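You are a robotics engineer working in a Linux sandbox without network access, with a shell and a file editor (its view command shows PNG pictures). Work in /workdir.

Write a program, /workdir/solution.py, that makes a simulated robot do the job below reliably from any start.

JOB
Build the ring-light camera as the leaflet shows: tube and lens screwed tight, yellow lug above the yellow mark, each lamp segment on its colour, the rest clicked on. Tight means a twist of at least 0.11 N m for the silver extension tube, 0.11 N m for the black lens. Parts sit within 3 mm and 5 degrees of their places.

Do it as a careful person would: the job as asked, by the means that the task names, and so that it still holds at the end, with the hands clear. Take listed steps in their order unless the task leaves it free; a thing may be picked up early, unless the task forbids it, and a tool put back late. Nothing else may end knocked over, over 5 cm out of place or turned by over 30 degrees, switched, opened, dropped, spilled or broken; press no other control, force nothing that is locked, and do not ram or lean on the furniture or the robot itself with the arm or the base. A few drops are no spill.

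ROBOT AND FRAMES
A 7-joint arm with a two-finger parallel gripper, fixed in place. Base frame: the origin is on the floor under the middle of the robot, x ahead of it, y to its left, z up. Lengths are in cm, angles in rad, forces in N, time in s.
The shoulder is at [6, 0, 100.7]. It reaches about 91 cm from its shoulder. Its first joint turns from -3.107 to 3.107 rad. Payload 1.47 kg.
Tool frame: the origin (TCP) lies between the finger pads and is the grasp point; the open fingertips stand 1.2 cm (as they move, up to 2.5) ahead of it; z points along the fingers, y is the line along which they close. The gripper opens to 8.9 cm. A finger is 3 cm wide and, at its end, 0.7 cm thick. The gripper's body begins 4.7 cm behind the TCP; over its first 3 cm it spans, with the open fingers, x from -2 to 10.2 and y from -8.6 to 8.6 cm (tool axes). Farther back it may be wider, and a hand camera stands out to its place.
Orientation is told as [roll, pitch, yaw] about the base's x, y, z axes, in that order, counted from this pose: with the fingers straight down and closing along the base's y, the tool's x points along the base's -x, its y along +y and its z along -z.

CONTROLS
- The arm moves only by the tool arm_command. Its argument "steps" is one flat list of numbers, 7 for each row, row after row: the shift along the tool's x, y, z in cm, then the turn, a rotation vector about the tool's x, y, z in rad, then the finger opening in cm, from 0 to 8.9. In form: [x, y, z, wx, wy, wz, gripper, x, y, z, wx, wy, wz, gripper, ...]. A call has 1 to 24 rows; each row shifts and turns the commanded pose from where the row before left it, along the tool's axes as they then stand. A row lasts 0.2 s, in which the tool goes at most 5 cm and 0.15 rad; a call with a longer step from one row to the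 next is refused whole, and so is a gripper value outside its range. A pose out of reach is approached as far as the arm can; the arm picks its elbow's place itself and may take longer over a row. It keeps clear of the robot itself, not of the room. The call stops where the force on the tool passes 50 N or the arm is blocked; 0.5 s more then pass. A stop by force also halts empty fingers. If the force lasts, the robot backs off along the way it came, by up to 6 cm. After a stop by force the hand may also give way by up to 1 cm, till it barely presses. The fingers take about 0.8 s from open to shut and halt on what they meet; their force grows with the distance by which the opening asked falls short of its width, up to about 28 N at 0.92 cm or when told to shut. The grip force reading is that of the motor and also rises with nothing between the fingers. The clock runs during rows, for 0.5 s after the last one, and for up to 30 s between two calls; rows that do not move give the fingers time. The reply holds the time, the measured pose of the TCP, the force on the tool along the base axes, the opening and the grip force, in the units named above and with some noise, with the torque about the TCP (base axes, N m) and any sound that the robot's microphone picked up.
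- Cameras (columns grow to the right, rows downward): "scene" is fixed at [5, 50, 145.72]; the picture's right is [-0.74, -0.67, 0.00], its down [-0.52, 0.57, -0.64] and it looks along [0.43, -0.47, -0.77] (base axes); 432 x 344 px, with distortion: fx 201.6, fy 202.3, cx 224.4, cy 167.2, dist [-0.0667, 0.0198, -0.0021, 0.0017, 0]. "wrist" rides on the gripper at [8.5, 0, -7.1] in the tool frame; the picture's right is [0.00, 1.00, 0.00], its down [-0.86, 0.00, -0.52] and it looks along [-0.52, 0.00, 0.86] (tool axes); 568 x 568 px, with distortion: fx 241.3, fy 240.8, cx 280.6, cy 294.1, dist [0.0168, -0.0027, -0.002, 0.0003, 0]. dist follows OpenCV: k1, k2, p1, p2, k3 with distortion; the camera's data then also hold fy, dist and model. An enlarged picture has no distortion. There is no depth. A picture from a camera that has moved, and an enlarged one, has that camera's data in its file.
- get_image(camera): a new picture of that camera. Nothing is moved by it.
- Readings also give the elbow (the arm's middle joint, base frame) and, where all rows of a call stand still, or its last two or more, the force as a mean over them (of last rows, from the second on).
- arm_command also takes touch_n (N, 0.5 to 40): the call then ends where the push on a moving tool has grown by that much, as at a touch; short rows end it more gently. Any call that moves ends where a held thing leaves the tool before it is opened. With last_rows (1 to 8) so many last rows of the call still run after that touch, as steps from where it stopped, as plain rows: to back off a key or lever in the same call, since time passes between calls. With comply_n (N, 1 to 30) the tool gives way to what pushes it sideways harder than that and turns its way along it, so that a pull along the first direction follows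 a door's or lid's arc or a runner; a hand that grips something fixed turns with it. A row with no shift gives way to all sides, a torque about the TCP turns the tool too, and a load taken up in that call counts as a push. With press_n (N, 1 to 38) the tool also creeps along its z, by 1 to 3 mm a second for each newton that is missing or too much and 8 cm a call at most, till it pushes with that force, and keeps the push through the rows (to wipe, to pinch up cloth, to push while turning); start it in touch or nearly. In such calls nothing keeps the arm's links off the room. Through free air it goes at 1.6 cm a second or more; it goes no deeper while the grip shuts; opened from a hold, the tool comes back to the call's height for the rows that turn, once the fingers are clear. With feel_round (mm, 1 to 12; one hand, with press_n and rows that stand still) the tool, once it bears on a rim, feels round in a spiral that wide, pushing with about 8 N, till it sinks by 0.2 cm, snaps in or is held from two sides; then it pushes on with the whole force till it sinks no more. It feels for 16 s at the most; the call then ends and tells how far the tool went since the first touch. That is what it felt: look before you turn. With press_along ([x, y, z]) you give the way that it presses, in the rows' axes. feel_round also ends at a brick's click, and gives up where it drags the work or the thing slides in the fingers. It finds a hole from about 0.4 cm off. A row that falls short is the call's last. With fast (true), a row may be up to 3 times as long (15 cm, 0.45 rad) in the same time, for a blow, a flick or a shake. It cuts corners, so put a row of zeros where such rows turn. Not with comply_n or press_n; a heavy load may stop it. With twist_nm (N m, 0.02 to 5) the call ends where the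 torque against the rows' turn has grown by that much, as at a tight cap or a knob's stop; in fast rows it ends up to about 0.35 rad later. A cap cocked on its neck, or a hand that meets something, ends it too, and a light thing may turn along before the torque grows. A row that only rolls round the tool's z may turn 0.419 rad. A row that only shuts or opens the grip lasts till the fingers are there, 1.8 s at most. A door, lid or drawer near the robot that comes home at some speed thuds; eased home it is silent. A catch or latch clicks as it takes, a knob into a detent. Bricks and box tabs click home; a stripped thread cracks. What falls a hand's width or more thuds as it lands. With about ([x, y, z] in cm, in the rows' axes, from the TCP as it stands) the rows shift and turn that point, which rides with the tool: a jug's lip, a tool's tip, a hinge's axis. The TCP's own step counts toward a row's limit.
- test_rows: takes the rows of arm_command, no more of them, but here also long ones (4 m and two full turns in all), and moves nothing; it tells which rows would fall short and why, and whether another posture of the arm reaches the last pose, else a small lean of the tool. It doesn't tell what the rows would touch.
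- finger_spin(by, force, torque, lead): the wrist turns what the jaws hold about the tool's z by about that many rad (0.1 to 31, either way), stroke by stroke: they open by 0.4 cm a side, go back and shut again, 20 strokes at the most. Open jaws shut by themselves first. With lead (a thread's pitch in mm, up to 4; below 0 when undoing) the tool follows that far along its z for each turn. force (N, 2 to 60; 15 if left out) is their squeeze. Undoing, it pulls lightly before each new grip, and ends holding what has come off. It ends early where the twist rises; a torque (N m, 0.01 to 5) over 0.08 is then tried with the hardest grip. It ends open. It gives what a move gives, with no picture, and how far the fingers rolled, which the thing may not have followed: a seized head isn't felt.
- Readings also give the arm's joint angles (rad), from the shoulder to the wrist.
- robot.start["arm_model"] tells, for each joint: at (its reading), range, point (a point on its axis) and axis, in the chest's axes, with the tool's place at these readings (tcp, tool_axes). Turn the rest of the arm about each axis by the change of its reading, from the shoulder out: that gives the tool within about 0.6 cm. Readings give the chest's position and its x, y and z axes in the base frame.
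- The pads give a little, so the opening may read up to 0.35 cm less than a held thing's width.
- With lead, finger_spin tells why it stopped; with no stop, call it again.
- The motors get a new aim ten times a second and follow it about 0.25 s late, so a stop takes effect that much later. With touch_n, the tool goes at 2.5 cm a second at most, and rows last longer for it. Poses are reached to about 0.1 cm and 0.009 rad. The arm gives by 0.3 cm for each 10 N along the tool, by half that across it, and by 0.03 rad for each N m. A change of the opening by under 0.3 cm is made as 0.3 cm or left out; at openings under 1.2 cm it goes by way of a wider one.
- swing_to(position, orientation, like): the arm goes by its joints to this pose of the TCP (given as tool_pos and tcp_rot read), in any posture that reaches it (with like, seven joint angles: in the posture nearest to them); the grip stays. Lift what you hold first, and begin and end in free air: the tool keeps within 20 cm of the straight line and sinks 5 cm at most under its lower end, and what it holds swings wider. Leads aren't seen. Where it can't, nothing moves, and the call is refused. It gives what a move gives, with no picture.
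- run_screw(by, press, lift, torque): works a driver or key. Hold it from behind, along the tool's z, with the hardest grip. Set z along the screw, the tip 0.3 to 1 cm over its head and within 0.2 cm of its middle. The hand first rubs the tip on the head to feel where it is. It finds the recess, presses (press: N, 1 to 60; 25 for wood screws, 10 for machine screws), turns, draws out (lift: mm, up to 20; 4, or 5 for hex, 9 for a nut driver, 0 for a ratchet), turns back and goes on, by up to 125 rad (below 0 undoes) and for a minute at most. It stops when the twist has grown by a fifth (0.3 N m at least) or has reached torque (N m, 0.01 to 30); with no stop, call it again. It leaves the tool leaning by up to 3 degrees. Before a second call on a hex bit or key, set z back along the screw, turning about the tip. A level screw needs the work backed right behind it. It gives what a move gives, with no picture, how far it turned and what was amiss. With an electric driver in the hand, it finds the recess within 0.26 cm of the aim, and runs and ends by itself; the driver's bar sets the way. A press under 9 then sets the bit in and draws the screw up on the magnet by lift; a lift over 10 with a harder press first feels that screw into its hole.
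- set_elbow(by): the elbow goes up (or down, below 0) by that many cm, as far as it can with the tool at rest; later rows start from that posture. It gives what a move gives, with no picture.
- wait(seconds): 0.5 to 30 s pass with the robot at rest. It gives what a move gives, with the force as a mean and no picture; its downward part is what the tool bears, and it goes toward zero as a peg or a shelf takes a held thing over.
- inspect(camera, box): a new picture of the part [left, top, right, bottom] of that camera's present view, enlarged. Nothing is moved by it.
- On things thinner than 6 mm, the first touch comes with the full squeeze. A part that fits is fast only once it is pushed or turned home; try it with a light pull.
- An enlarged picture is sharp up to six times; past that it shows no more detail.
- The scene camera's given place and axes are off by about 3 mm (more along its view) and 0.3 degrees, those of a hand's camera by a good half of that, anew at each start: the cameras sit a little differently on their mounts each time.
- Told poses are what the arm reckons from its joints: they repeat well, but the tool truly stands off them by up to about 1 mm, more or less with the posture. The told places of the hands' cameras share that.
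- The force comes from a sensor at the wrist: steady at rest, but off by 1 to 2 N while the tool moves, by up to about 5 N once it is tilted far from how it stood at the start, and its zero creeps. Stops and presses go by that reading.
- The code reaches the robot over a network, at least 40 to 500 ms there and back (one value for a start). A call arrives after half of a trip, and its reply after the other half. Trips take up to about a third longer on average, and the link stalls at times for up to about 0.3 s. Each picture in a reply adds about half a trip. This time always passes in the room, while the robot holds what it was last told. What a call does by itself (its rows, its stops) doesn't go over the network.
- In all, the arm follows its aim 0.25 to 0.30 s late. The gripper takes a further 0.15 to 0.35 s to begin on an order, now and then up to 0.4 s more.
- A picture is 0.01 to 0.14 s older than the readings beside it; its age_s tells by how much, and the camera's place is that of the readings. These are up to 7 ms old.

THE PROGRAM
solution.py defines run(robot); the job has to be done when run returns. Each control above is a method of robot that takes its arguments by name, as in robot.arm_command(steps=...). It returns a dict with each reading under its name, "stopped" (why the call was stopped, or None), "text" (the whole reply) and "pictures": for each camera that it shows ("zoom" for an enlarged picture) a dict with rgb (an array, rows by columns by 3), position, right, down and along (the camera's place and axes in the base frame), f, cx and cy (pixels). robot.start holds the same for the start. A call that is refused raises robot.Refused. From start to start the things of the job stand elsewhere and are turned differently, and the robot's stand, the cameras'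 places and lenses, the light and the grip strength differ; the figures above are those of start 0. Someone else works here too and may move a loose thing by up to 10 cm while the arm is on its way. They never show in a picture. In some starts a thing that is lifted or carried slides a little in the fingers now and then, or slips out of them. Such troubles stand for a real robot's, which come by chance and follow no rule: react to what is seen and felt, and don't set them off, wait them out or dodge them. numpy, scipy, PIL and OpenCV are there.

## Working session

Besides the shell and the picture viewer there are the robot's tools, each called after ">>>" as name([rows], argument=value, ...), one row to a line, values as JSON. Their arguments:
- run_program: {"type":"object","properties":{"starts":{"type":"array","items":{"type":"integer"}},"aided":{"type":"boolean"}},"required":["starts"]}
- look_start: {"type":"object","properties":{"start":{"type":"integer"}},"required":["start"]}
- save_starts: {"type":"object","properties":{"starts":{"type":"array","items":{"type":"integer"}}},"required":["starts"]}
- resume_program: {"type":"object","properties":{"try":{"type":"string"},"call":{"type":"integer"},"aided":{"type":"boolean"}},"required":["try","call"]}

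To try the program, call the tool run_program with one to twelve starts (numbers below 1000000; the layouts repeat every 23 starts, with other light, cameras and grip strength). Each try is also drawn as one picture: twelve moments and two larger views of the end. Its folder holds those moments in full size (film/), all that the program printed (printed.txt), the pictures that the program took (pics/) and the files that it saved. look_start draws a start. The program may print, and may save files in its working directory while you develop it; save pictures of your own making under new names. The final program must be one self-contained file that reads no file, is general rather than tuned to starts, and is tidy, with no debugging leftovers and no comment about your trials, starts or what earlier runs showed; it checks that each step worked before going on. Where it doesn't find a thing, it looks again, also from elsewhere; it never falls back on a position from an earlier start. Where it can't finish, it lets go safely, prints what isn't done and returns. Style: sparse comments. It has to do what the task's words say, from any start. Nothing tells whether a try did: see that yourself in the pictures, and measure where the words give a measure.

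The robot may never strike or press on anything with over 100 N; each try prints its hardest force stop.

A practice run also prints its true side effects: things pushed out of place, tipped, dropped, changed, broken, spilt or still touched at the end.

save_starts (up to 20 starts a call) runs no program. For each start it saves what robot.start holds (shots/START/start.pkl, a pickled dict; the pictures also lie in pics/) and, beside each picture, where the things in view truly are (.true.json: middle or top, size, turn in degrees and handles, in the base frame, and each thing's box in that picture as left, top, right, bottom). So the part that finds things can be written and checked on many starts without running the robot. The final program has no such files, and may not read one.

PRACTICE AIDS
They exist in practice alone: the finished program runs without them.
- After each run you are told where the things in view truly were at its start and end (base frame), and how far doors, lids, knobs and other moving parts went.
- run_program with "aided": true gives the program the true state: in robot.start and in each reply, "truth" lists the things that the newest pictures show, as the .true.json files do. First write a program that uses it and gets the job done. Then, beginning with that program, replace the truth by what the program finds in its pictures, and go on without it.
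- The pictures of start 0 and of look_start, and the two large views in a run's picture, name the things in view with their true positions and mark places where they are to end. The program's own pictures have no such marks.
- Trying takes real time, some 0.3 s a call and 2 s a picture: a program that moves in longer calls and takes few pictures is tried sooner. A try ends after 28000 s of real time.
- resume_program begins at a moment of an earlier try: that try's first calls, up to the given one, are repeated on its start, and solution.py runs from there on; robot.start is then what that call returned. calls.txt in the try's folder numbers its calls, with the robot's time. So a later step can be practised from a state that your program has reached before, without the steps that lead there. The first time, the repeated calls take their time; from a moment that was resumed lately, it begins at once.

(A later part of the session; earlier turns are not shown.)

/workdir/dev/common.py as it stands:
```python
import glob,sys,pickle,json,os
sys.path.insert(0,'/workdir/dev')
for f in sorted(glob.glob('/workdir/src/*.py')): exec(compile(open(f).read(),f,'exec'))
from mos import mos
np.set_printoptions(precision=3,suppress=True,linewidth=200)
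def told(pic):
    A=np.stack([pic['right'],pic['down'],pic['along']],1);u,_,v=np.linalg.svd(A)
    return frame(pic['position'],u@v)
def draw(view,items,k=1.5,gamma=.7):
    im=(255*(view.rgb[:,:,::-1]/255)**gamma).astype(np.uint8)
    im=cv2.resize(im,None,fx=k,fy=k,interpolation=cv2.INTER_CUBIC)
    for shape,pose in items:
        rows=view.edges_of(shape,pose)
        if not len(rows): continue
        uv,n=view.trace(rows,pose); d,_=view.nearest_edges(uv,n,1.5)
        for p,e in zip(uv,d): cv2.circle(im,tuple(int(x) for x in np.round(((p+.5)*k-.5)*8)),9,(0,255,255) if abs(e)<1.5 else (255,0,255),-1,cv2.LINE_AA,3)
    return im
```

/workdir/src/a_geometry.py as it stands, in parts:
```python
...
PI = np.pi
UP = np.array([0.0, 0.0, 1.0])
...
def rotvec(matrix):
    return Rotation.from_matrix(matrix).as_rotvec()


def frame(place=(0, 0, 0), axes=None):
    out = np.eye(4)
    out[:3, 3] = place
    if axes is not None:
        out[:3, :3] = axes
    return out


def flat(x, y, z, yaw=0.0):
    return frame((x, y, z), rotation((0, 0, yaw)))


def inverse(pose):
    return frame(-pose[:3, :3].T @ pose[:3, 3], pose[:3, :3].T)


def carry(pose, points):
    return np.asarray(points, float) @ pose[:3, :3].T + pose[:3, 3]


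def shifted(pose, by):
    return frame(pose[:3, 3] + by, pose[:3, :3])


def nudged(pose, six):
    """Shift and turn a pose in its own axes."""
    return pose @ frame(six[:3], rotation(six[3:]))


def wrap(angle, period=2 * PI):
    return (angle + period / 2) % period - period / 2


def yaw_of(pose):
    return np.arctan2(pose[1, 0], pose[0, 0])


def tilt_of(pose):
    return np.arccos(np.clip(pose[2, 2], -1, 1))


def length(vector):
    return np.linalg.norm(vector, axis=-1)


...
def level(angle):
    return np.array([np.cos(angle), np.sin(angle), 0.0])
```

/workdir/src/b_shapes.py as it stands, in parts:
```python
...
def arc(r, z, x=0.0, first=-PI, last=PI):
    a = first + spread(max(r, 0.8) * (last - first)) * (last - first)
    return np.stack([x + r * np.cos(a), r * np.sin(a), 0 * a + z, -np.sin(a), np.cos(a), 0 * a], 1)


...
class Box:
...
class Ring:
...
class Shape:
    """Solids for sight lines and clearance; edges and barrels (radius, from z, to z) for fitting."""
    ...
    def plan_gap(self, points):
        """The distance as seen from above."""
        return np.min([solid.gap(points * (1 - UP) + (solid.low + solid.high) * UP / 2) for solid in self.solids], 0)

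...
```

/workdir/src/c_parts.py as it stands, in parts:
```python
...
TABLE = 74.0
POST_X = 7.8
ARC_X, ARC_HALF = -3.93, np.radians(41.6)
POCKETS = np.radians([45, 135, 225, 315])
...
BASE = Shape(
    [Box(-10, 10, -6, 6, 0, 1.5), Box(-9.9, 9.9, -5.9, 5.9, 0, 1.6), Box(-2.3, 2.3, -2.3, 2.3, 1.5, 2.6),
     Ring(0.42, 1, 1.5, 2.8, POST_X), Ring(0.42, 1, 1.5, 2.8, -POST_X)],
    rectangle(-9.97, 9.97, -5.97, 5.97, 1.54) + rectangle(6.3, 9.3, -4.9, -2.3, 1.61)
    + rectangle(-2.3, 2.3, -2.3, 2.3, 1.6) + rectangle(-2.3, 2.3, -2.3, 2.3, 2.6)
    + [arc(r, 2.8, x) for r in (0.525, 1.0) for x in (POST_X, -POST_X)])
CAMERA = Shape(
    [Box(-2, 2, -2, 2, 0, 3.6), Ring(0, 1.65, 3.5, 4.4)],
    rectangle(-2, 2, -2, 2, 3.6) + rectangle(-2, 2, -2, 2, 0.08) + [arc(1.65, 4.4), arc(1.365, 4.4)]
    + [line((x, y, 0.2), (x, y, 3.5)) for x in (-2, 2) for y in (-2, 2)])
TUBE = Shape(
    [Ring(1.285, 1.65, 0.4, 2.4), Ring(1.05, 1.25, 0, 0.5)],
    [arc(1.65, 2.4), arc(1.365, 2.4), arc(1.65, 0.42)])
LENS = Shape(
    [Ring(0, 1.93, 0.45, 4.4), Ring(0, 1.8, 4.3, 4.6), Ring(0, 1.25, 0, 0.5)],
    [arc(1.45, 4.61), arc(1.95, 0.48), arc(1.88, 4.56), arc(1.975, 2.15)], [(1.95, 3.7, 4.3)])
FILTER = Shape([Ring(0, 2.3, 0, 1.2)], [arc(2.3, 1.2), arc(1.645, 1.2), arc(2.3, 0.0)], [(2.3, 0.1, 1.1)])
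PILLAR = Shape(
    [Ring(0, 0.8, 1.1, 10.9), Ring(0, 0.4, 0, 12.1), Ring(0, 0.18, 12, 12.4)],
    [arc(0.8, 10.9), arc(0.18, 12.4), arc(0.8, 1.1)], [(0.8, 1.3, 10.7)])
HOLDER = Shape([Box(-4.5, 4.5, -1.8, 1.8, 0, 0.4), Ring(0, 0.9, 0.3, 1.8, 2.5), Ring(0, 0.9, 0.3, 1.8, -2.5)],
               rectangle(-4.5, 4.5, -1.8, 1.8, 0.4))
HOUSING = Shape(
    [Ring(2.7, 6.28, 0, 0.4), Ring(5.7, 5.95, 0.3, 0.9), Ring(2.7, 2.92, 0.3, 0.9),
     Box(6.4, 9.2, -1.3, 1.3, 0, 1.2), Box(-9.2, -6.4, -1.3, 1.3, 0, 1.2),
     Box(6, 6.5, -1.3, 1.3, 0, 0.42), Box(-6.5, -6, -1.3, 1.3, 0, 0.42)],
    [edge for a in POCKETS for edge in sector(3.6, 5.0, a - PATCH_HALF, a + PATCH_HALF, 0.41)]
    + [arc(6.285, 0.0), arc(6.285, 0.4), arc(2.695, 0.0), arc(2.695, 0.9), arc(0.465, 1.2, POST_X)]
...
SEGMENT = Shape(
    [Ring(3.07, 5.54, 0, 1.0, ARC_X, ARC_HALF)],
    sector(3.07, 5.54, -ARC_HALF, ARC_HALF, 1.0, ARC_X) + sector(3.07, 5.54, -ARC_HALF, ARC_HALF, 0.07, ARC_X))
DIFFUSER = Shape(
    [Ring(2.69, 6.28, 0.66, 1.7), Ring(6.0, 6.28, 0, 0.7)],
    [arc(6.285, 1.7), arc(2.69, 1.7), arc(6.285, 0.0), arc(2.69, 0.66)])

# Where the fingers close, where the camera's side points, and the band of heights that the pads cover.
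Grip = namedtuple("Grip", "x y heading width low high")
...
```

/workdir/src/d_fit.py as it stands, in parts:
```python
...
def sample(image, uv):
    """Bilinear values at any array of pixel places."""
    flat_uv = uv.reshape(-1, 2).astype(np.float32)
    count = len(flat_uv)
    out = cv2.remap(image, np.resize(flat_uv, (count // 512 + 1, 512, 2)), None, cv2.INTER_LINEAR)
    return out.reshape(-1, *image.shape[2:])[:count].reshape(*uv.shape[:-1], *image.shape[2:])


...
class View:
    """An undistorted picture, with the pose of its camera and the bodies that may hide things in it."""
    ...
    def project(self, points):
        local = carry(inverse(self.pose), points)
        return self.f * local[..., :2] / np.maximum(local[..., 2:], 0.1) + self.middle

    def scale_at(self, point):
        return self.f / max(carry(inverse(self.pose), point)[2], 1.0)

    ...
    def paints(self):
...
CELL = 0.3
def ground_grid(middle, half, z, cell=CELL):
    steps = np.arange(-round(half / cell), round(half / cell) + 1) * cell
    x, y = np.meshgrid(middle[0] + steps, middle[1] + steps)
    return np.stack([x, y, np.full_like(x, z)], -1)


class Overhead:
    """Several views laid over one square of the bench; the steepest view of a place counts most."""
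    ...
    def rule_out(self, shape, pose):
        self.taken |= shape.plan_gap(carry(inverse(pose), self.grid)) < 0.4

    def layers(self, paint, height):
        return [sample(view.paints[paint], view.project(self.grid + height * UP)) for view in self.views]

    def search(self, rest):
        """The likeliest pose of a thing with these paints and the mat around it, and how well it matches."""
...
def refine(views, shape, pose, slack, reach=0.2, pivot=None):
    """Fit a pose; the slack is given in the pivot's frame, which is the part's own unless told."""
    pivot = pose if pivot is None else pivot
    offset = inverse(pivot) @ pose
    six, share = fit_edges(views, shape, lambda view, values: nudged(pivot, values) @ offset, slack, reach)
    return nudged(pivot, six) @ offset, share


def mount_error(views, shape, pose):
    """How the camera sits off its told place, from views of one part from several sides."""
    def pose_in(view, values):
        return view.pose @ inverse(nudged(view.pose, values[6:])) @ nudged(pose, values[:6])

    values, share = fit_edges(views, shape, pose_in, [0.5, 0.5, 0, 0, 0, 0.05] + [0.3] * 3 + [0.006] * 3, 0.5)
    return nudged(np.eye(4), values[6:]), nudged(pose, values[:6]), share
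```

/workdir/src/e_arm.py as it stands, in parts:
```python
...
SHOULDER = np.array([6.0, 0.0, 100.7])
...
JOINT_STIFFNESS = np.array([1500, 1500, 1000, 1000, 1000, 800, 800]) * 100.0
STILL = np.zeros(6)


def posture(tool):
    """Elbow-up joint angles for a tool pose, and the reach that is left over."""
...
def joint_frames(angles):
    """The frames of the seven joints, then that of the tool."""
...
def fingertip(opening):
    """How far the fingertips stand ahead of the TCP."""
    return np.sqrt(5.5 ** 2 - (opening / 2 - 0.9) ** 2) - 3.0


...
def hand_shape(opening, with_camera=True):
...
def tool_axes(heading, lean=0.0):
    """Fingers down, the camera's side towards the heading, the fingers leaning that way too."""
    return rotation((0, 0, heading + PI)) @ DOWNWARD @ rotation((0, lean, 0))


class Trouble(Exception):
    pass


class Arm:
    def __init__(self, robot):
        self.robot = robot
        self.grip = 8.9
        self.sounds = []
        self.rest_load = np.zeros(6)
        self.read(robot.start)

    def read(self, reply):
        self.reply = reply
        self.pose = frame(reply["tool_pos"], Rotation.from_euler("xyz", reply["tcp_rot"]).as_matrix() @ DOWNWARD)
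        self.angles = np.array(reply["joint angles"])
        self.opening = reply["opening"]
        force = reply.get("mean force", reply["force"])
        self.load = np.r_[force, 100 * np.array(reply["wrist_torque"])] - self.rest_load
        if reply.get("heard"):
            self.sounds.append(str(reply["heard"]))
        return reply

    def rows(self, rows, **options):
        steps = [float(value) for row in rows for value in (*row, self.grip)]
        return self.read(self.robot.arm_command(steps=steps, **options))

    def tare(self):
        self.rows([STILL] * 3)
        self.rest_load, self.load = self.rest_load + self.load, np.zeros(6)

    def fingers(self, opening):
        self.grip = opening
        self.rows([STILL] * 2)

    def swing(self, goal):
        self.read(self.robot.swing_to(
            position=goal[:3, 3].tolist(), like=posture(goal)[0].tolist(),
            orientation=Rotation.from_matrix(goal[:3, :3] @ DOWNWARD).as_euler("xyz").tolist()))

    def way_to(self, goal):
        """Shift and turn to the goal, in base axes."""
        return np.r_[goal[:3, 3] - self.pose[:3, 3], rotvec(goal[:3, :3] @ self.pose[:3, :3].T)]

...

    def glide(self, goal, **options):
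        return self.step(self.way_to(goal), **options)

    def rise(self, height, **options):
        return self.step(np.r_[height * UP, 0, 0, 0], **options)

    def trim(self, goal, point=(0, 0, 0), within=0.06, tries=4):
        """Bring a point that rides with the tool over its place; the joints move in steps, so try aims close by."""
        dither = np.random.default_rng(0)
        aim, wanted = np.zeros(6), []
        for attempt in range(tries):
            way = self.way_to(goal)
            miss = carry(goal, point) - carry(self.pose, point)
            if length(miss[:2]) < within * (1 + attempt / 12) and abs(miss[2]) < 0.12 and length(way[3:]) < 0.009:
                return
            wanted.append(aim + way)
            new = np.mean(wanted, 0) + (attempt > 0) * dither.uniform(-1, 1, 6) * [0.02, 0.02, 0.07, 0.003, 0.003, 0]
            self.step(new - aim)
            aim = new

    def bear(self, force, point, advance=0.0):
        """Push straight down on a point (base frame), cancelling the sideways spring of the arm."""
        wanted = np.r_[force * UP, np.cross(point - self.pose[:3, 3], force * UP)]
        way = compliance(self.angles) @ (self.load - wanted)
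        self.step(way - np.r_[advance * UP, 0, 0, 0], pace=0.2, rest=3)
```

View /tmp/m.png

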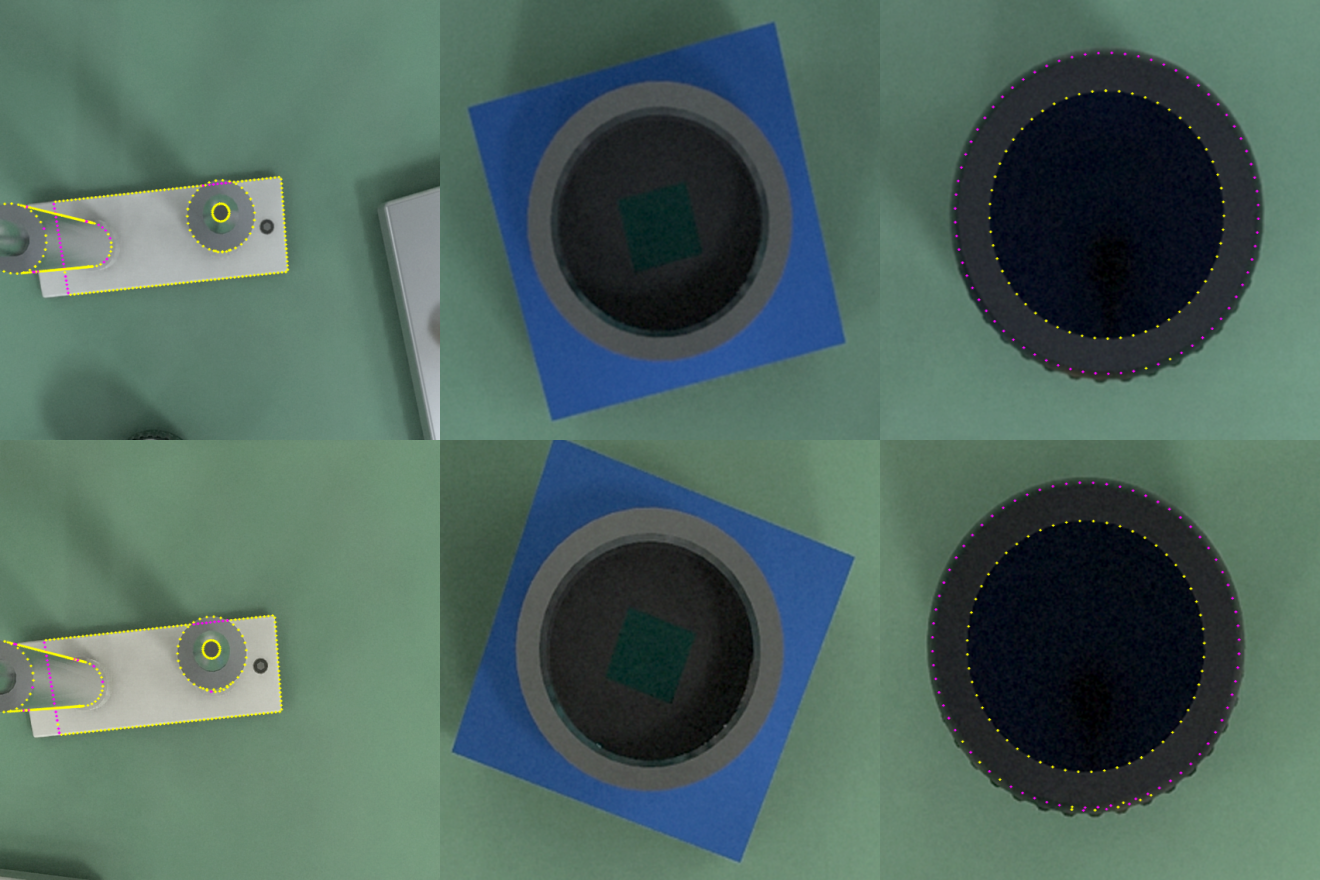

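```bash
cd /workdir && python - <<'E'
p='src/c_parts.py';s=open(p).read()
s=s.replace('-4.5, 4.5, -1.8, 1.8','-5, 5, -1.8, 1.8')
a=s.index('# Where the fingers close')
s=s[:a]+'''# Where the fingers close, where the camera's side points, the band of heights that the pads cover,
# and whether the part can be fitted from this grip.
Grip = namedtuple("Grip", "x y heading width low high fits", defaults=[True])

# A way of lying on the bench: its paints from above, their height, the turn after which they repeat, its grips.
Rest = namedtuple("Rest", "paints height period grips")


def round_grips(width, low, high, count=12):
    return [Grip(0, 0, a, width, low, high) for a in np.arange(count) * 2 * PI / count]


def wall_grips(middle, width, low, high, degrees, x=0.0):
    return [Grip(x + middle * np.cos(a), middle * np.sin(a), a + side, width, low, high)
            for a in np.radians(degrees) for side in (-PI / 2, PI / 2)]


class Part:
    """Its place is told in the frame of its support: another part, the arm or, with none, the room."""

    def __init__(self, name, shape, rest, support=None, place=None):
        self.name, self.shape, self.rest = name, shape, rest
        self.support, self.place = support, place

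    @property
    def pose(self):
        if self.support is None:
            return self.place
        return None if self.support.pose is None else self.support.pose @ self.place

    def put(self, pose, support=None):
        self.support, self.place = support, pose if support is None else inverse(support.pose) @ pose


def lamp_segment(colour):
    end_grips = [Grip(0.21, 0, heading, 7.36, 0.2, 1.0, False) for heading in np.radians([-10, 10, 170, 190])]
    return Part(f"{colour} lamp segment", SEGMENT, Rest(
        {colour: [Ring(3.07, 5.54, x=ARC_X, half_angle=ARC_HALF)]}, 0.9, 2 * PI,
        wall_grips(4.11, 2.87, 0.38, 1.0, [0], ARC_X) + end_grips))


class Kit:
    def __init__(self):
        self.base = Part("base", BASE, Rest(
            {"grey": [Box(-10, 10, -6, 6)], "yellow": [Box(6.3, 9.3, -4.9, -2.3)], "dark": [Box(-2.3, 2.3, -2.3, 2.3)]},
            1.7, 2 * PI, round_grips(4.6, 1.8, 2.6, 4)))
        self.camera = Part("camera", CAMERA, Rest(
            {"blue": [Box(-2.1, 2.1, -2.1, 2.1)], "any": [Ring(0, 1.8)], "dark": [Ring(0, 1.1)]},
            3.9, PI / 2, round_grips(4.0, 1.5, 3.6, 4)))
        self.tube = Part("extension tube", TUBE, Rest(
            {"grey": [Ring(0, 1.65)], "any": [Ring(0, 1.3)], "dark": [Ring(0, 0.9)]},
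            2.4, 0, round_grips(3.3, 0.8, 2.4)))
        self.lens = Part("lens", LENS, Rest({"black": [Ring(0, 1.95)]}, 4.0, 0, round_grips(3.9, 1.8, 4.3)))
        self.filter = Part("filter", FILTER, Rest(
            {"yellow": [Ring(0, 2.3)], "dark": [Ring(0, 1.65)]}, 1.2, 0, round_grips(4.6, 0.2, 1.2)))
        self.holder = Part("pillar holder", HOLDER, Rest({"grey": [Box(-5, 5, -1.8, 1.8)]}, 0.4, PI, []))
        self.pillars = [Part(f"{which} pillar", PILLAR, Rest({}, 10.9, 0, round_grips(1.6, 7.2, 10.2)),
                             self.holder, flat(x, 0, 0.7)) for which, x in (("first", -2.5), ("second", 2.5))]
        self.housing = Part("ring housing", HOUSING, Rest(
            {"dark": [Ring(2.7, 6.28), Box(-9.2, -6, -1.3, 1.3)], "any": [Ring(3.4, 5.2)],
             "yellow": [Box(6.3, 9.2, -1.3, 1.3)]},
            0.9, 2 * PI, wall_grips(4.26, 4.0, 0.16, 0.9, [a + b for a in range(40, 141, 10) for b in (0, 180)])))
        self.segments = {colour: lamp_segment(colour) for colour in ("white", "blue", "red", "green")}
        self.diffuser = Part("diffuser", DIFFUSER, Rest(
            {"white": [Ring(0, 6.28)], "any": [Ring(0, 2.7)], "mat": [Ring(0, 1.8)]},
            1.6, 0, wall_grips(4.26, 4.0, 0.5, 1.7, range(0, 360, 30))))
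        self.parts = [self.base, self.housing, self.diffuser, self.filter, self.camera, *self.segments.values(),
                      self.lens, self.holder, self.tube, *self.pillars]

    def bodies(self, *without):
        return [(part.shape, part.pose) for part in self.parts if part.pose is not None and part not in without]

    def on_bench(self):
        return [part for part in self.parts if part.support is None]
'''
open(p,'w').write(s)

p='src/d_fit.py';s=open(p).read()
s=s.replace('''def mount_error(''','''def hunt(views, shape, pose, slack, pivot, tries=30):
    """Fit from ever wider guesses round the expected pose, until the outline is met."""
    best = refine(views, shape, pose, slack, 0.25, pivot)
    bar = best[1] + 0.08
    for six in np.random.default_rng(0).normal(size=(tries, 6)) * slack * np.linspace(0.5, 2, tries)[:, None]:
        if bar > 0.88:
            break
        found = refine(views, shape, nudged(pivot, six) @ inverse(pivot) @ pose, slack, 0.3, pivot)
        if found[1] > bar:
            best, bar = found, found[1]
    return best


def mount_error(''')
open(p,'w').write(s)

p='src/e_arm.py';s=open(p).read()
s=s.replace('''class Trouble(Exception):
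    pass
''','''def bearing(point):
    return np.arctan2(point[1] - SHOULDER[1], point[0] - SHOULDER[0])


def reach_to(points):
    return length((points - SHOULDER)[..., :2])


def within_reach(tool):
    inward = -level(bearing(tool[:3, 3]))
    poses = (shifted(tool, distance * inward) for distance in np.arange(0, 60, 0.2))
    return next((pose for pose in poses if posture(pose)[1] > LEAST_SPARE), tool)


class Setback(Exception):
    """Something that another attempt may get past."""
''')
s=s.replace("STILL = np.zeros(6)\n","LEAST_SPARE, ROLL_LIMIT = 0.7, 2.85\nSTILL = np.zeros(6)\n")
s=s.replace("        self.sounds = []\n","        self.least_opening = 0.0\n        self.clicks = 0\n")
s=s.replace('''        if reply.get("heard"):
            self.sounds.append(str(reply["heard"]))
        return reply
''','''        self.clicks += str(reply.get("heard")).count("snap") - str(reply.get("heard")).count("pop")
        if self.least_opening and self.opening < self.least_opening:
            self.least_opening = 0.0
            raise Setback("it slipped out of the fingers")
        return reply["stopped"]
''').replace("        self.reply = reply\n","")
s=s.replace('''    def glide(self, goal, **options):
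        return self.step(self.way_to(goal), **options)
''','''    def glide(self, goal, **options):
        way = self.way_to(goal)
        return self.step(way, **options) if length(way[:3]) > 0.15 or length(way[3:]) > 0.015 else None
''')
s=s.replace('''    def trim(self''','''    def twist(self, point, angle, pace, lead=0.0, **options):
        """Turn clockwise about the upright line through a point, sinking by the lead for each turn."""
        count = int(np.ceil(abs(angle) / pace)) or 1
        turn = frame(point) @ flat(0, 0, -lead * angle / count / (2 * PI), -angle / count) @ frame(-point)
        row = inverse(self.pose) @ turn @ self.pose
        return self.rows([np.r_[row[:3, 3], rotvec(row[:3, :3])]] * count + [STILL] * 2, **options)

    def trim(self''')
s+='''

def told_pose(picture):
    axes = np.stack([picture["right"], picture["down"], picture["along"]], 1)
    return frame(picture["position"], Rotation.from_matrix(axes).as_matrix())


class Eye:
    """The camera on the hand."""

    def __init__(self, arm):
        picture = arm.robot.start["pictures"]["wrist"]
        self.arm, self.error = arm, np.eye(4)
        self.mounted = View(picture, inverse(arm.pose) @ told_pose(picture))

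    def look(self, bodies=(), point=None, radius=None):
        """The whole view, or the part of it that shows a ball round the point."""
        arm, size = self.arm, np.array(self.mounted.rgb.shape[1::-1])
        arm.rows([STILL])
        box = [0, 0, *size]
        if point is not None:
            local = carry(inverse(arm.pose), point)
            half = int(np.clip(radius * self.mounted.scale_at(local), size.min() / 12, size.min() / 2))
            middle = np.clip(self.mounted.project(local), half, size - half).astype(int)
            box = [*(middle - half), *(middle + half)]
        picture = arm.robot.inspect(camera="wrist", box=[int(side) for side in box])["pictures"]["zoom"]
        hand = hand_shape(round(arm.opening, 1), False), arm.pose
        return View(picture, told_pose(picture) @ self.error, [hand, *bodies])
'''
open(p,'w').write(s)
E
cat > src/f_space.py <<'E'


# ---------------------------------------------------------------- keeping clear

BENCH = (45, 10), 75
CEILING, CLUTTER_HEIGHT = 109.0, 27.0
WORK_REACH = 65.0
LEANS = np.radians([0, 12, 22, 31, 39])
FOREARM_HULL, WRIST_HULL = Shape([Ring(0, 4.8, -28, 0)]), Shape([Ring(0, 4.8, -8, 8)])


def arm_hull(angles, opening):
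    joints = joint_frames(angles)
    return [(hand_shape(round(opening, 1)), joints[-1]), (FOREARM_HULL, joints[4]),
            (WRIST_HULL, nudged(joints[4], (0, 0, 0, PI / 2, 0, 0)))]


def gaps_to(hull, bodies, far=3.0):
    """How near the hull comes to each of the bodies."""
    gaps = np.full(len(bodies) + 1, far)
    if bodies:
        points = np.vstack([carry(pose, shape.skin) for shape, pose in bodies])
        owner = np.repeat(np.arange(len(bodies)), [len(shape.skin) for shape, _ in bodies])
        for shape, pose in hull:
            local = carry(inverse(pose), points)
            near = ((local > shape.low - far) & (local < shape.high + far)).all(1)
            if near.any():
                np.minimum.at(gaps, owner[near], shape.gap(local[near]))
    return gaps


def signed_distance(mask):
    inside, outside = (cv2.distanceTransform(side.astype(np.uint8), cv2.DIST_L2, 5) for side in (mask, ~mask))
    return np.clip(inside - outside, -200, 200) * CELL


def grip_pose(pose, grip, lean):
    """The tool's pose with the middle of the pads' contact on the grip's place."""
    axes = tool_axes(grip.heading, lean)
    pad = np.array([(x, 0, fingertip(grip.width) - z) for x in np.linspace(-1.5, 1.5, 11)
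                    for z in np.linspace(0, 3, 16)]) @ axes.T
    lift = grip.low - pad[:, 2].min()
    middle = pad[pad[:, 2] + lift <= grip.high].mean(0)
    return pose @ frame((grip.x - middle[0], grip.y - middle[1], lift), axes)


def wide_open(grip):
    return min(grip.width + 1.5, 8.9)


Plan = namedtuple("Plan", "cost grip hold")


class Space:
    """What stands on the bench, and the grips, places and paths that keep clear of it."""

    def __init__(self, kit):
        self.kit, self.grid = kit, ground_grid(*BENCH, TABLE)
        self.mat = np.ones(self.grid.shape[:2], bool)
        self.clutter = signed_distance(~self.mat)

    def covered(self, bodies, margin):
        return np.min([shape.plan_gap(carry(inverse(pose), self.grid)) for shape, pose in bodies], 0) < margin

    def lookup(self, chart, points):
        cells = (points[..., :2] - self.grid[0, 0, :2]) / CELL
        return sample(chart.astype(np.float32, copy=False), np.clip(cells, 0, len(chart) - 1))

    def chart(self, overhead):
        """Whatever lies behind the mat's near edge and is neither mat nor a part counts as clutter."""
        mat = (np.max(overhead.layers("mat", 0), 0) > 0.5).astype(np.uint8)
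        mat = cv2.morphologyEx(mat, cv2.MORPH_OPEN, np.ones((3, 3))) | self.covered(self.kit.bodies(), 1.2)
        self.mat = cv2.morphologyEx(mat, cv2.MORPH_CLOSE, np.ones((11, 11))) > 0
        behind = [self.lookup(self.mat, SHOULDER + share * (self.grid - SHOULDER)) for share in np.linspace(0.2, 1, 20)]
        self.clutter = signed_distance(~self.mat & (np.max(behind, 0) > 0.5))

    def clutter_gap(self, hull):
        """Clutter is taken to be tall and to lean back a little."""
        points = np.vstack([carry(pose, shape.skin[::3]) for shape, pose in hull])
        height = points[:, 2] - TABLE
        return np.maximum(0.25 * height - self.lookup(self.clutter, points), height - CLUTTER_HEIGHT).min()

    def strain(self, tool, opening, *without):
        """How awkward a pose of the tool is; infinite where it can't be taken."""
        angles, spare = posture(tool)[0], posture(shifted(tool, 2 * UP))[1]
        if spare < LEAST_SPARE or abs(angles[6]) > ROLL_LIMIT:
            return np.inf
        hull = arm_hull(angles, opening)
        gaps = gaps_to(hull, self.kit.bodies(*without))
        if gaps.min() < 0.05:
            return np.inf
        crowding = (np.maximum(2 - np.r_[gaps, self.clutter_gap(hull)], 0) ** 2).sum()
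        return crowding + 1.5 / spare + 0.04 * angles[6] ** 2 + 3 * (PI - tilt_of(tool))

    def easiest(self, part, goals, hold, opening):
        """Of several poses for a held part, the one that strains least, and that strain."""
        costs = [self.strain(goal @ inverse(hold), opening, part) for goal in goals]
        return int(np.argmin(costs)), min(costs)

    def plan(self, part, pose, grips, leans, goals=()):
        """The best way to grip a part that lies at this pose, and to bring it to one of the goals."""
        tools = [(grip, grip_pose(pose, grip, lean)) for grip in grips for lean in leans]
        plans = [Plan(self.strain(tool, wide_open(grip), part), grip, inverse(tool) @ pose) for grip, tool in tools]
        best = Plan(np.inf, None, None)
        for cost, grip, hold in sorted(plans, key=lambda plan: plan.cost):
            if goals and cost < best.cost:
                cost += self.easiest(part, goals, hold, grip.width + 0.9)[1]
            if cost < best.cost:
                best = Plan(cost, grip, hold)
        return best

    def free_spots(self, part, reserved=()):
        """Poses on the bare mat within easy reach, the roomiest and nearest first."""
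        room = signed_distance(self.mat & ~self.covered([*self.kit.bodies(part), *reserved], 0))
        places = self.grid[::5, ::5].reshape(-1, 3)
        places = places[(np.abs(reach_to(places) - 50) < 21) & (self.lookup(room, places) > 2)]
        trip = length(places - part.pose[:3, 3]) + length(places - self.kit.base.pose[:3, 3])
        spots = []
        for yaw in yaw_of(part.pose) + np.radians(np.arange(-120, 121, 30)):
            outline = places[:, None] + carry(flat(0, 0, 0, yaw), part.shape.skin[::2])
            gap = self.lookup(room, outline).min(1)
            cost = 0.04 * trip + 0.15 * np.maximum(reach_to(places) - 62, 0) - np.minimum(gap, 3)
            spots += [(cost[i], *places[i], yaw) for i in np.flatnonzero(gap > 0.8)]
        return (flat(*spot[1:]) for spot in sorted(spots))

    def slide_inward(self, part):
        """The poses along which to slide a part into reach, and the loose parts that are in the way."""
        room, options = signed_distance(self.mat), []
        others = [other for other in self.kit.on_bench() if other is not part and other.pose is not None]
        for angle in bearing(part.pose[:3, 3]) + np.radians(np.arange(-60, 61, 10)):
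            way = -np.arange(0.5, 25, 0.5)[:, None] * level(angle)
            near = np.flatnonzero(reach_to(part.pose[:3, 3] + way) < WORK_REACH - 1.3)
            if len(near):
                poses = [shifted(part.pose, shift) for shift in way[:near[0] + 1]]
                gaps = gaps_to([(part.shape, pose) for pose in poses], [(other.shape, other.pose) for other in others])
                blockers = [other for other, gap in zip(others, gaps) if gap < 1.0]
                edge = self.lookup(room, carry(poses[-1], part.shape.skin)).min()
                cost = 0.3 * len(poses) + 4 * len(blockers) + ((3 - np.clip([*gaps, edge], 1, 3)) ** 2).sum()
                options.append((cost + 99 * (self.kit.holder in blockers or edge < 0.5), poses, blockers))
        return min(options, key=lambda option: option[0])[1:]

    def passable(self, stops, opening, cargo):
        bodies = self.kit.bodies(cargo)
        postures = [posture(stop)[0] for stop in stops]
        for first, last in zip(postures, postures[1:]):
            for angles in np.linspace(first, last, 2 + int(np.abs(last - first) @ [30, 20, 0, 20, 8, 8, 5])):
                hull = arm_hull(angles, opening)
                if cargo:
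                    hull.append((cargo.shape, hull[0][1] @ cargo.place))
                lowest = min(carry(pose, shape.skin)[:, 2].min() for shape, pose in hull) - TABLE
                if min(lowest, gaps_to(hull, bodies).min(), self.clutter_gap(hull)) < 1.8:
                    return False
        return True

    def route(self, start, goal, opening, cargo):
        """Poses to swing through, as low as the things on the way allow."""
        for height in [*np.arange(min(start[2, 3], goal[2, 3]), CEILING, 1.5), CEILING]:
            first, last = (within_reach(shifted(end, max(height - end[2, 3], 0) * UP)) for end in (start, goal))
            middle = joint_frames((posture(first)[0] + posture(last)[0]) / 2)[-1]
            inward = -np.clip(reach_to(middle[:3, 3]) - 35, 0, 12) * level(bearing(middle[:3, 3]))
            short = abs(bearing(first[:3, 3]) - bearing(last[:3, 3])) < 1.1
            for stops in ([first, last] if short else [first, middle, last], [first, shifted(middle, inward), last]):
                if self.passable(stops, opening, cargo):
                    return stops
        return stops
E
cat > src/g_worker.py <<'E'


# ---------------------------------------------------------------- looking for parts and moving them

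# Bearing (degrees), distance and lean (degrees) of the hand.
SURVEYS = ([(-32, 49, 25), (3, 49, 25), (38, 49, 25), (73, 49, 25)],
           [(90, 56, 28), (55, 56, 28), (20, 56, 28), (-15, 56, 28), (-50, 56, 28), (-25, 38, 8), (20, 38, 8), (65, 38, 8)])
OPEN = 8.9


class Worker:
    def __init__(self, robot):
        self.arm, self.kit = Arm(robot), Kit()
        self.eye, self.space = Eye(self.arm), Space(self.kit)

    @property
    def cargo(self):
        return next((part for part in self.kit.parts if part.support is self.arm), None)

    def travel(self, goal):
        arm, goal = self.arm, within_reach(goal)
        first, *stops = self.space.route(arm.pose, goal, max(arm.opening, arm.grip), self.cargo)
        if arm.glide(first) or any(arm.swing(stop) for stop in stops) or arm.glide(goal):
            raise Setback("the arm was stopped on its way")

    def vantage(self, point):
        """A pose with the camera nearly straight over the point."""
        for lean in np.radians([15, 25, 35, 45]):
            axes = tool_axes(bearing(point), lean)
            ray = tool_axes(bearing(point), lean - 0.21)[:, 2]
            eye = point + ray * (TABLE + 30 - point[2]) / ray[2]
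            tool = frame(eye - axes @ self.eye.mounted.pose[:3, 3], axes)
            if posture(tool)[1] > 5:
                break
        return tool

    def look_at(self, part, margin=1.0):
        shape = part.shape
        return self.eye.look(self.kit.bodies(part), carry(part.pose, 0.6 * shape.height * UP),
                             np.hypot(shape.radius, 0.4 * shape.height) + margin)

    def survey(self, stops):
        views = []
        for heading, distance, lean in stops:
            heading = np.radians(heading)
            self.travel(frame(SHOULDER + distance * level(heading) + 6 * UP, tool_axes(heading, np.radians(lean))))
            views.append(self.eye.look([(self.cargo.shape, self.cargo.pose)] if self.cargo else []))
        overhead, loose = Overhead(views, *BENCH), self.kit.on_bench()
        for part in loose:
            pose, score = overhead.search(part.rest)
            if part.pose is None or (part is not self.kit.holder and score > 0.35):
                part.put(pose)
            overhead.rule_out(part.shape, part.pose)
        self.space.chart(overhead)

    def glance(self, point):
        """Look down on a place and update the parts round it; returns those that were recognised."""
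        self.travel(self.vantage(point))
        view = self.eye.look()
        hand, overhead, seen = view.blockers, Overhead([view], point, 24), []
        near = [part for part in self.kit.on_bench() if length(part.pose[:3, 3] - point) < 22]
        for part in self.kit.on_bench():
            if part in near:
                pose, score = overhead.search(part.rest)
                if part is self.kit.holder:
                    pose = part.pose
                view.blockers = hand + self.kit.bodies(part)
                pose, share = refine([view], part.shape, pose, [0.5, 0.5, 0, 0, 0, min(part.rest.period, 0.2)], 0.5)
                if score + share > 1.15:
                    part.put(pose)
                    seen.append(part)
            overhead.rule_out(part.shape, part.pose)
        return seen

    def find(self, part):
        for stops in (*SURVEYS, None):
            if part in self.glance(part.pose[:3, 3]):
                return
            if stops:
                self.survey(stops)
        raise Lost(f"the {part.name} is nowhere to be seen")

    def calibrate(self):
        """Look at the base from four sides to learn how the camera really sits on the hand."""
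        base, views = self.kit.base, []
        self.find(base)
        for turn in np.linspace(2.3, -2.3, 4):
            self.travel(frame(base.pose[:3, 3] + 14 * UP, tool_axes(bearing(base.pose[:3, 3]) + turn)))
            views.append(self.look_at(base))
        error, pose, share = mount_error(views, base.shape, base.pose)
        if share < 0.72:
            raise Setback("the views of the base disagree")
        self.eye.error = self.eye.error @ error
        base.put(pose)

    def measure(self, part, least):
        """Refine the pose of a part that lies level."""
        pose, share = hunt([self.look_at(part)], part.shape, part.pose,
                           [0.3, 0.3, 0.05, 0, 0, min(part.rest.period, 0.05)], part.pose, 8)
        if share < least or abs(pose[2, 3] - part.pose[2, 3]) > 0.4:
            raise Setback(f"the {part.name} is not where it was")
        part.put(pose, part.support)

    def measure_hold(self, part):
        """A held part can slide and swivel between the pads."""
        pads = self.arm.pose @ frame((0, 0, 1.8))
        slack = [0.3, 0.1, 0.3, 0.01, 0.08, min(part.rest.period, 0.02)]
        pose, share = hunt([self.look_at(part, 1.3)], part.shape, part.pose, slack, pads)
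        if share < 0.3:
            raise Setback("it sits askew in the fingers")
        part.put(pose, self.arm)

    def grasp(self, part, plan):
        arm, clear = self.arm, part.shape.height - plan.grip.low + 0.7
        self.travel(shifted(part.pose @ inverse(plan.hold), (clear + 3) * UP))
        arm.fingers(wide_open(plan.grip))
        self.measure(part, 0.3)
        tool = part.pose @ inverse(plan.hold)
        blocked = arm.glide(shifted(tool, clear * UP), touch_n=6) or arm.glide(tool, pace=0.4, touch_n=5)
        if blocked and length(arm.way_to(tool)[:3]) > 0.2:
            raise Setback("the fingers met something")
        arm.trim(tool)
        arm.fingers(0)
        if not -0.95 < arm.opening - plan.grip.width < 0.25:
            raise Setback("the fingers missed it")
        part.put(part.pose, arm)
        arm.least_opening = arm.opening - 0.7

    def release(self, part, support=None):
        arm = self.arm
        part.put(part.pose, support)
        arm.least_opening = 0.0
        arm.fingers(min(arm.opening + 1.25, OPEN))

    def withdraw(self, part):
        tips = carry(self.arm.pose, [(x, 0, 2.5) for x in (-1.5, 1.5)])[:, 2].min()
        self.arm.rise(2.0, pace=0.7)
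        self.arm.glide(within_reach(shifted(self.arm.pose, (part.pose[2, 3] + part.shape.height - tips) * UP)))

    def set_down(self, part, spot):
        arm = self.arm
        self.travel(shifted(spot, 3 * UP) @ inverse(part.place))
        self.measure_hold(part)
        arm.glide(shifted(spot, 0.8 * UP) @ inverse(part.place), touch_n=5)
        arm.rise(-1.2, pace=0.15, touch_n=2.5)
        self.release(part)
        part.put(spot)
        self.withdraw(part)

    def set_aside(self, part, reserved=()):
        """Move a part, with any grip that reaches it, to where the hand gets at it from straight above."""
        plan = self.space.plan(part, part.pose, part.rest.grips, LEANS)
        if plan.grip is None:
            raise Lost(f"the hand can't get at the {part.name}")
        grips, options = [grip for grip in part.rest.grips if grip.fits], []
        for spot in self.space.free_spots(part, reserved):
            cost = self.space.strain(spot @ inverse(plan.hold), wide_open(plan.grip), part)
            if cost < np.inf:
                cost += self.space.plan(part, spot, grips, [0]).cost
            if cost < np.inf:
                options.append((cost + 0.03 * len(options), spot))
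            if len(options) > 40:
                break
        if not options:
            raise Lost(f"there is no room to put down the {part.name}")
        self.grasp(part, plan)
        self.arm.rise(2.5, pace=0.7)
        self.set_down(part, min(options, key=lambda option: option[0])[1])

    def draw_base_near(self):
        """Screwing and fitting need the hand upright, which it can only be so far out."""
        arm, base = self.arm, self.kit.base
        for _ in range(6):
            if reach_to(base.pose[:3, 3]) < WORK_REACH:
                return
            poses, blockers = self.space.slide_inward(base)
            for part in blockers:
                self.find(part)
                self.set_aside(part, [(base.shape, pose) for pose in poses[::-3]])
            if not blockers:
                plan = self.space.plan(base, base.pose, base.rest.grips, LEANS, poses[-1:])
                if plan.grip is None:
                    raise Lost("the base is out of reach")
                self.grasp(base, plan)
                arm.step(np.r_[poses[-1][:2, 3] - base.pose[:2, 3], 0, 0, 0, 0], pace=0.4, rest=2)
                arm.bear(0, arm.pose[:3, 3])
                self.release(base)
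                base.put(poses[-1])
                self.withdraw(base)
            self.find(base)
        raise Lost("the base is out of reach")
E
cat > src/h_job.py <<'E'


# ---------------------------------------------------------------- the job

PITCH = 0.1
TIGHT, SNUG = 21.0, 15.0

# A part, its seat on the support, how it is fastened, how far over the seat its foot meets the rim and comes to rest,
# and the opening with which the fingertips bear on its top.
Step = namedtuple("Step", "part support seat fastening rim rest push")


class Builder(Worker):
    def __init__(self, robot):
        super().__init__(robot)
        self.fitted, self.pockets = [], {}

    def steps(self):
        kit, base = self.kit, self.kit.base
        yield Step(kit.camera, base, flat(0, 0, 1.8), "click", 0.8, 0.15, 2.3)
        yield Step(kit.tube, base, flat(0, 0, 5.8), "screw", 0.45, 0.3, 2.3)
        yield Step(kit.lens, base, flat(0, 0, 7.8), "screw", 0.45, 0.35, 3.0)
        yield Step(kit.filter, base, flat(0, 0, 11.8), "click", 0.6, 0.15, 3.4)
        for pillar, x in zip(kit.pillars, sorted((-POST_X, POST_X), key=lambda x: -reach_to(carry(base.pose, (x, 0, 0))))):
            yield Step(pillar, base, flat(x, 0, 1.7), "click", 1.1, 0.15, 0.0)
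        yield Step(kit.housing, base, flat(0, 0, 12.6), None, 1.5, 0.3, None)
        self.persist("reading the housing's colours", self.read_pockets)
        for colour, angle in self.pockets.items():
            seat = flat(0, 0, 0.4, angle) @ flat(-ARC_X, 0, 0)
            yield Step(kit.segments[colour], kit.housing, seat, None, 0.7, 0.25, None)
        yield Step(kit.diffuser, kit.housing, flat(0, 0, 0.4), "click", 1.1, 0.3, 7.0)

    def read_pockets(self):
        housing, colours = self.kit.housing, list(self.kit.segments)
        self.travel(self.vantage(housing.pose[:3, 3]))
        view = self.eye.look()
        patches = [carry(housing.pose, arc(4.3, 0.4, 0, a - 0.3, a + 0.3)[:, :3]) for a in POCKETS]
        shares = [{colour: sample(view.paints[colour], view.project(patch)).mean() for colour in colours}
                  for patch in patches]
        order = max(permutations(colours), key=lambda order: sum(map(dict.get, shares, order)))
        if sorted(map(dict.get, shares, order))[1] < 0.3:
            raise Setback("they don't show")
        self.pockets = dict(zip(order, POCKETS))

    def seats(self, step, lift=0.0):
        turns = np.arange(0, 2 * PI - 0.01, step.part.rest.period or PI / 6)
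        return [step.support.pose @ step.seat @ flat(0, 0, lift, turn) for turn in turns]

    def fetch(self, step):
        part = step.part
        grips = [grip for grip in part.rest.grips if grip.fits]
        for _ in range(3):
            self.find(part.support or part)
            leans = LEANS if part in self.kit.pillars else [0]
            plan = self.space.plan(part, part.pose, grips, leans, self.seats(step, step.rest + 0.1))
            if plan.grip:
                self.grasp(part, plan)
                self.arm.rise(2.5, pace=0.7)
                return
            self.set_aside(part)
        raise Lost(f"no grip suits the {part.name}")

    def offer(self, step):
        """Lower the held part until it rests in its seat, looking again whenever it stops short."""
        arm, part = self.arm, step.part
        for attempt in range(7):
            index, _ = self.space.easiest(part, self.seats(step, step.rest + 0.1), part.place, arm.opening + 1.25)
            hover = within_reach(self.seats(step, step.rim + 2.0)[index] @ inverse(part.place))
            if length(arm.way_to(hover)) > 0.3:
                self.travel(hover)
            self.measure(step.support, 0.55)
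            self.measure_hold(part)
            seat = self.seats(step)[index]
            above = shifted(seat, (step.rim + 0.35) * UP + 0.1 * (attempt > 1) * level(2.5 * attempt))
            arm.glide(above @ inverse(part.place), touch_n=5)
            arm.trim(above @ inverse(part.place), part.place[:3, 3], 0.025, 12)
            arm.tare()
            if self.sink(part, seat[2, 3] + step.rest):
                return
            arm.rise(step.rim + 1.0, pace=0.5)
        raise Setback("it doesn't go into its seat")

    def sink(self, part, height):
        arm = self.arm
        for force in (4, 7, 0):
            if arm.load[2] < 2.5:
                arm.rise(height - part.pose[2, 3] - 0.5, pace=0.12, touch_n=2.5)
            if part.pose[2, 3] < height + 0.15:
                return part.pose[2, 3] > height - 0.45
            arm.bear(force, part.pose[:3, 3])
        return False

    def press(self, point, clicks, forces):
        for force in forces:
            if self.arm.clicks < clicks:
                self.arm.bear(force, point)
        self.arm.bear(0, point)

    def push_home(self, step, clicks):
        """Press on the part's top with the fingertips until the click is heard."""
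        arm, part = self.arm, step.part
        for attempt in range(4):
            if arm.clicks >= clicks:
                return
            top = carry(self.seats(step)[0], part.shape.height * UP)
            axes = [tool_axes(yaw_of(arm.pose) + turn, lean) for turn in np.arange(12) * PI / 6 for lean in LEANS[:3]]
            tools = [frame(top - fingertip(step.push) * each[:, 2], each) for each in axes]
            tool = min(tools, key=lambda tool: self.space.strain(shifted(tool, 0.3 * UP), step.push, part)
                       + 0.5 * abs(abs(posture(tool)[0][6] - arm.angles[6]) - (attempt > 1)))
            if length(arm.way_to(tool)[3:]) > 0.3:
                self.travel(shifted(tool, 2.5 * UP))
            arm.fingers(step.push)
            arm.glide(shifted(tool, UP))
            arm.tare()
            arm.rise(-1.4, pace=0.15, touch_n=2.5)
            self.press(top, clicks, (8, 15, 21, 26, 30, 34))
            arm.rise(2.2)
        if arm.clicks < clicks:
            raise Setback("no click was heard")

    def screw(self, step):
        """Turn it down in strokes with a light grip, then tighten it with the full one."""
        arm, grip, seat = self.arm, step.part.rest.grips[0], self.seats(step)[0]
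        axis, turned = seat[:3, 3], 0.0
        for _ in range(10):
            tcp = axis + (grip.low + fingertip(grip.width) + max(step.rest - PITCH * turned / (2 * PI), 0)) * UP
            arm.glide(frame(tcp, tool_axes(yaw_of(arm.pose))))
            arm.twist(axis, -2.6 - arm.angles[6], 0.4)
            arm.trim(frame(tcp, tool_axes(yaw_of(arm.pose))), within=0.04, tries=6)
            arm.tare()
            arm.fingers(grip.width + 0.1)
            arm.fingers(grip.width - 0.4)
            if turned < PI:
                arm.bear(3, axis)
            first, stopped = arm.angles[6], None
            while arm.angles[6] < 2.0 and not stopped:
                stopped = arm.twist(axis, min(2.5, 2.3 - arm.angles[6]), 0.2, PITCH, twist_nm=0.07)
            turned += arm.angles[6] - first
            twist = self.tighten(axis) if stopped else 0.0
            arm.fingers(grip.width + 1.0)
            if stopped and twist - arm.load[5] > SNUG:
                return print(f"{step.part.name}: tightened to {(twist - arm.load[5]) / 100:.2f} N m")
        raise Setback("the thread doesn't take")

    def tighten(self, axis):
        arm = self.arm
        arm.fingers(0)
        for _ in range(12):
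            if arm.load[5] < TIGHT:
                arm.twist(axis, 0.036, 0.1)
        twist = arm.load[5]
        arm.bear(0, axis)
        return twist

    def check(self, step):
        part = step.part
        seat = min(self.seats(step), key=lambda seat: abs(wrap(yaw_of(seat) - yaw_of(part.pose))))
        slack = [0.2, 0.2, 0.2, 0.03, 0.03, min(part.rest.period, 0.03)]
        pose, share = hunt([self.look_at(part)], part.shape, seat, slack, seat)
        off = inverse(seat) @ pose
        part.put(pose, step.support)
        if share < 0.3 or length(off[:3, 3]) > 0.28 or length(rotvec(off[:3, :3])) > 0.07:
            raise Setback("it doesn't sit in its place")
        part.put(seat, step.support)

    def fit(self, step):
        part = step.part
        clicks = sum(each.fastening == "click" for each in [*self.fitted, step])
        if self.cargo is not part:
            self.fetch(step)
        self.offer(step)
        if part in self.kit.pillars:
            self.press(part.pose[:3, 3], clicks, (8, 15, 21, 25))
        self.release(part, step.support)
        if step.fastening == "screw":
            self.screw(step)
        self.withdraw(part)
        if step.fastening:
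            self.push_home(step, clicks)
        self.check(step)
        self.fitted.append(step)

    def recover(self):
        arm, part = self.arm, self.cargo
        if part and not arm.least_opening:
            part.put(flat(*part.pose[:2, 3], TABLE))
        if not self.cargo:
            arm.fingers(min(arm.opening + 1.25, OPEN))
        arm.glide(within_reach(shifted(arm.pose, 4 * UP)), pace=0.7)

    def persist(self, what, action, *arguments):
        for _ in range(6):
            try:
                return action(*arguments)
            except (Setback, self.arm.robot.Refused) as setback:
                print(f"{what}: {setback}")
                self.recover()
        raise Lost(f"{what} failed again and again")

    def build(self):
        self.arm.rise(SHOULDER[2] + 6 - self.arm.pose[2, 3])
        self.persist("looking round", self.survey, SURVEYS[0])
        self.persist("checking the camera", self.calibrate)
        self.persist("drawing the base near", self.draw_base_near)
        for step in self.steps():
            self.persist(f"fitting the {step.part.name}", self.fit, step)
            print(f"{step.part.name}: fitted")

    def stand_clear(self):
        self.recover()
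        heading = bearing(self.arm.pose[:3, 3])
        self.travel(frame(SHOULDER + 38 * level(heading) + 6 * UP, tool_axes(heading, 0.3)))


def run(robot):
    builder = Builder(robot)
    try:
        builder.build()
        print("The ring-light camera is built.")
    except Lost as reason:
        print(f"Not finished: {reason}.")
    builder.stand_clear()
E
python - <<'E'
p='/workdir/src/e_arm.py';s=open(p).read()
s=s.replace('''    """Something that another attempt may get past."""
''','''    """Something that another attempt may get past."""


class Lost(Exception):
    """Something that ends the job."""
''')
open(p,'w').write(s)
E
python dev/common.py && wc src/*
```

```text
   74   184  1576 src/a_geometry.py
   97   508  4080 src/b_shapes.py
  120   877  6582 src/c_parts.py
  225  1434 11492 src/d_fit.py
  205  1160  9401 src/e_arm.py
  165  1042  8764 src/f_space.py
  191   904  8766 src/g_worker.py
  222  1026  9966 src/h_job.py
 1299  7135 60627 total
```

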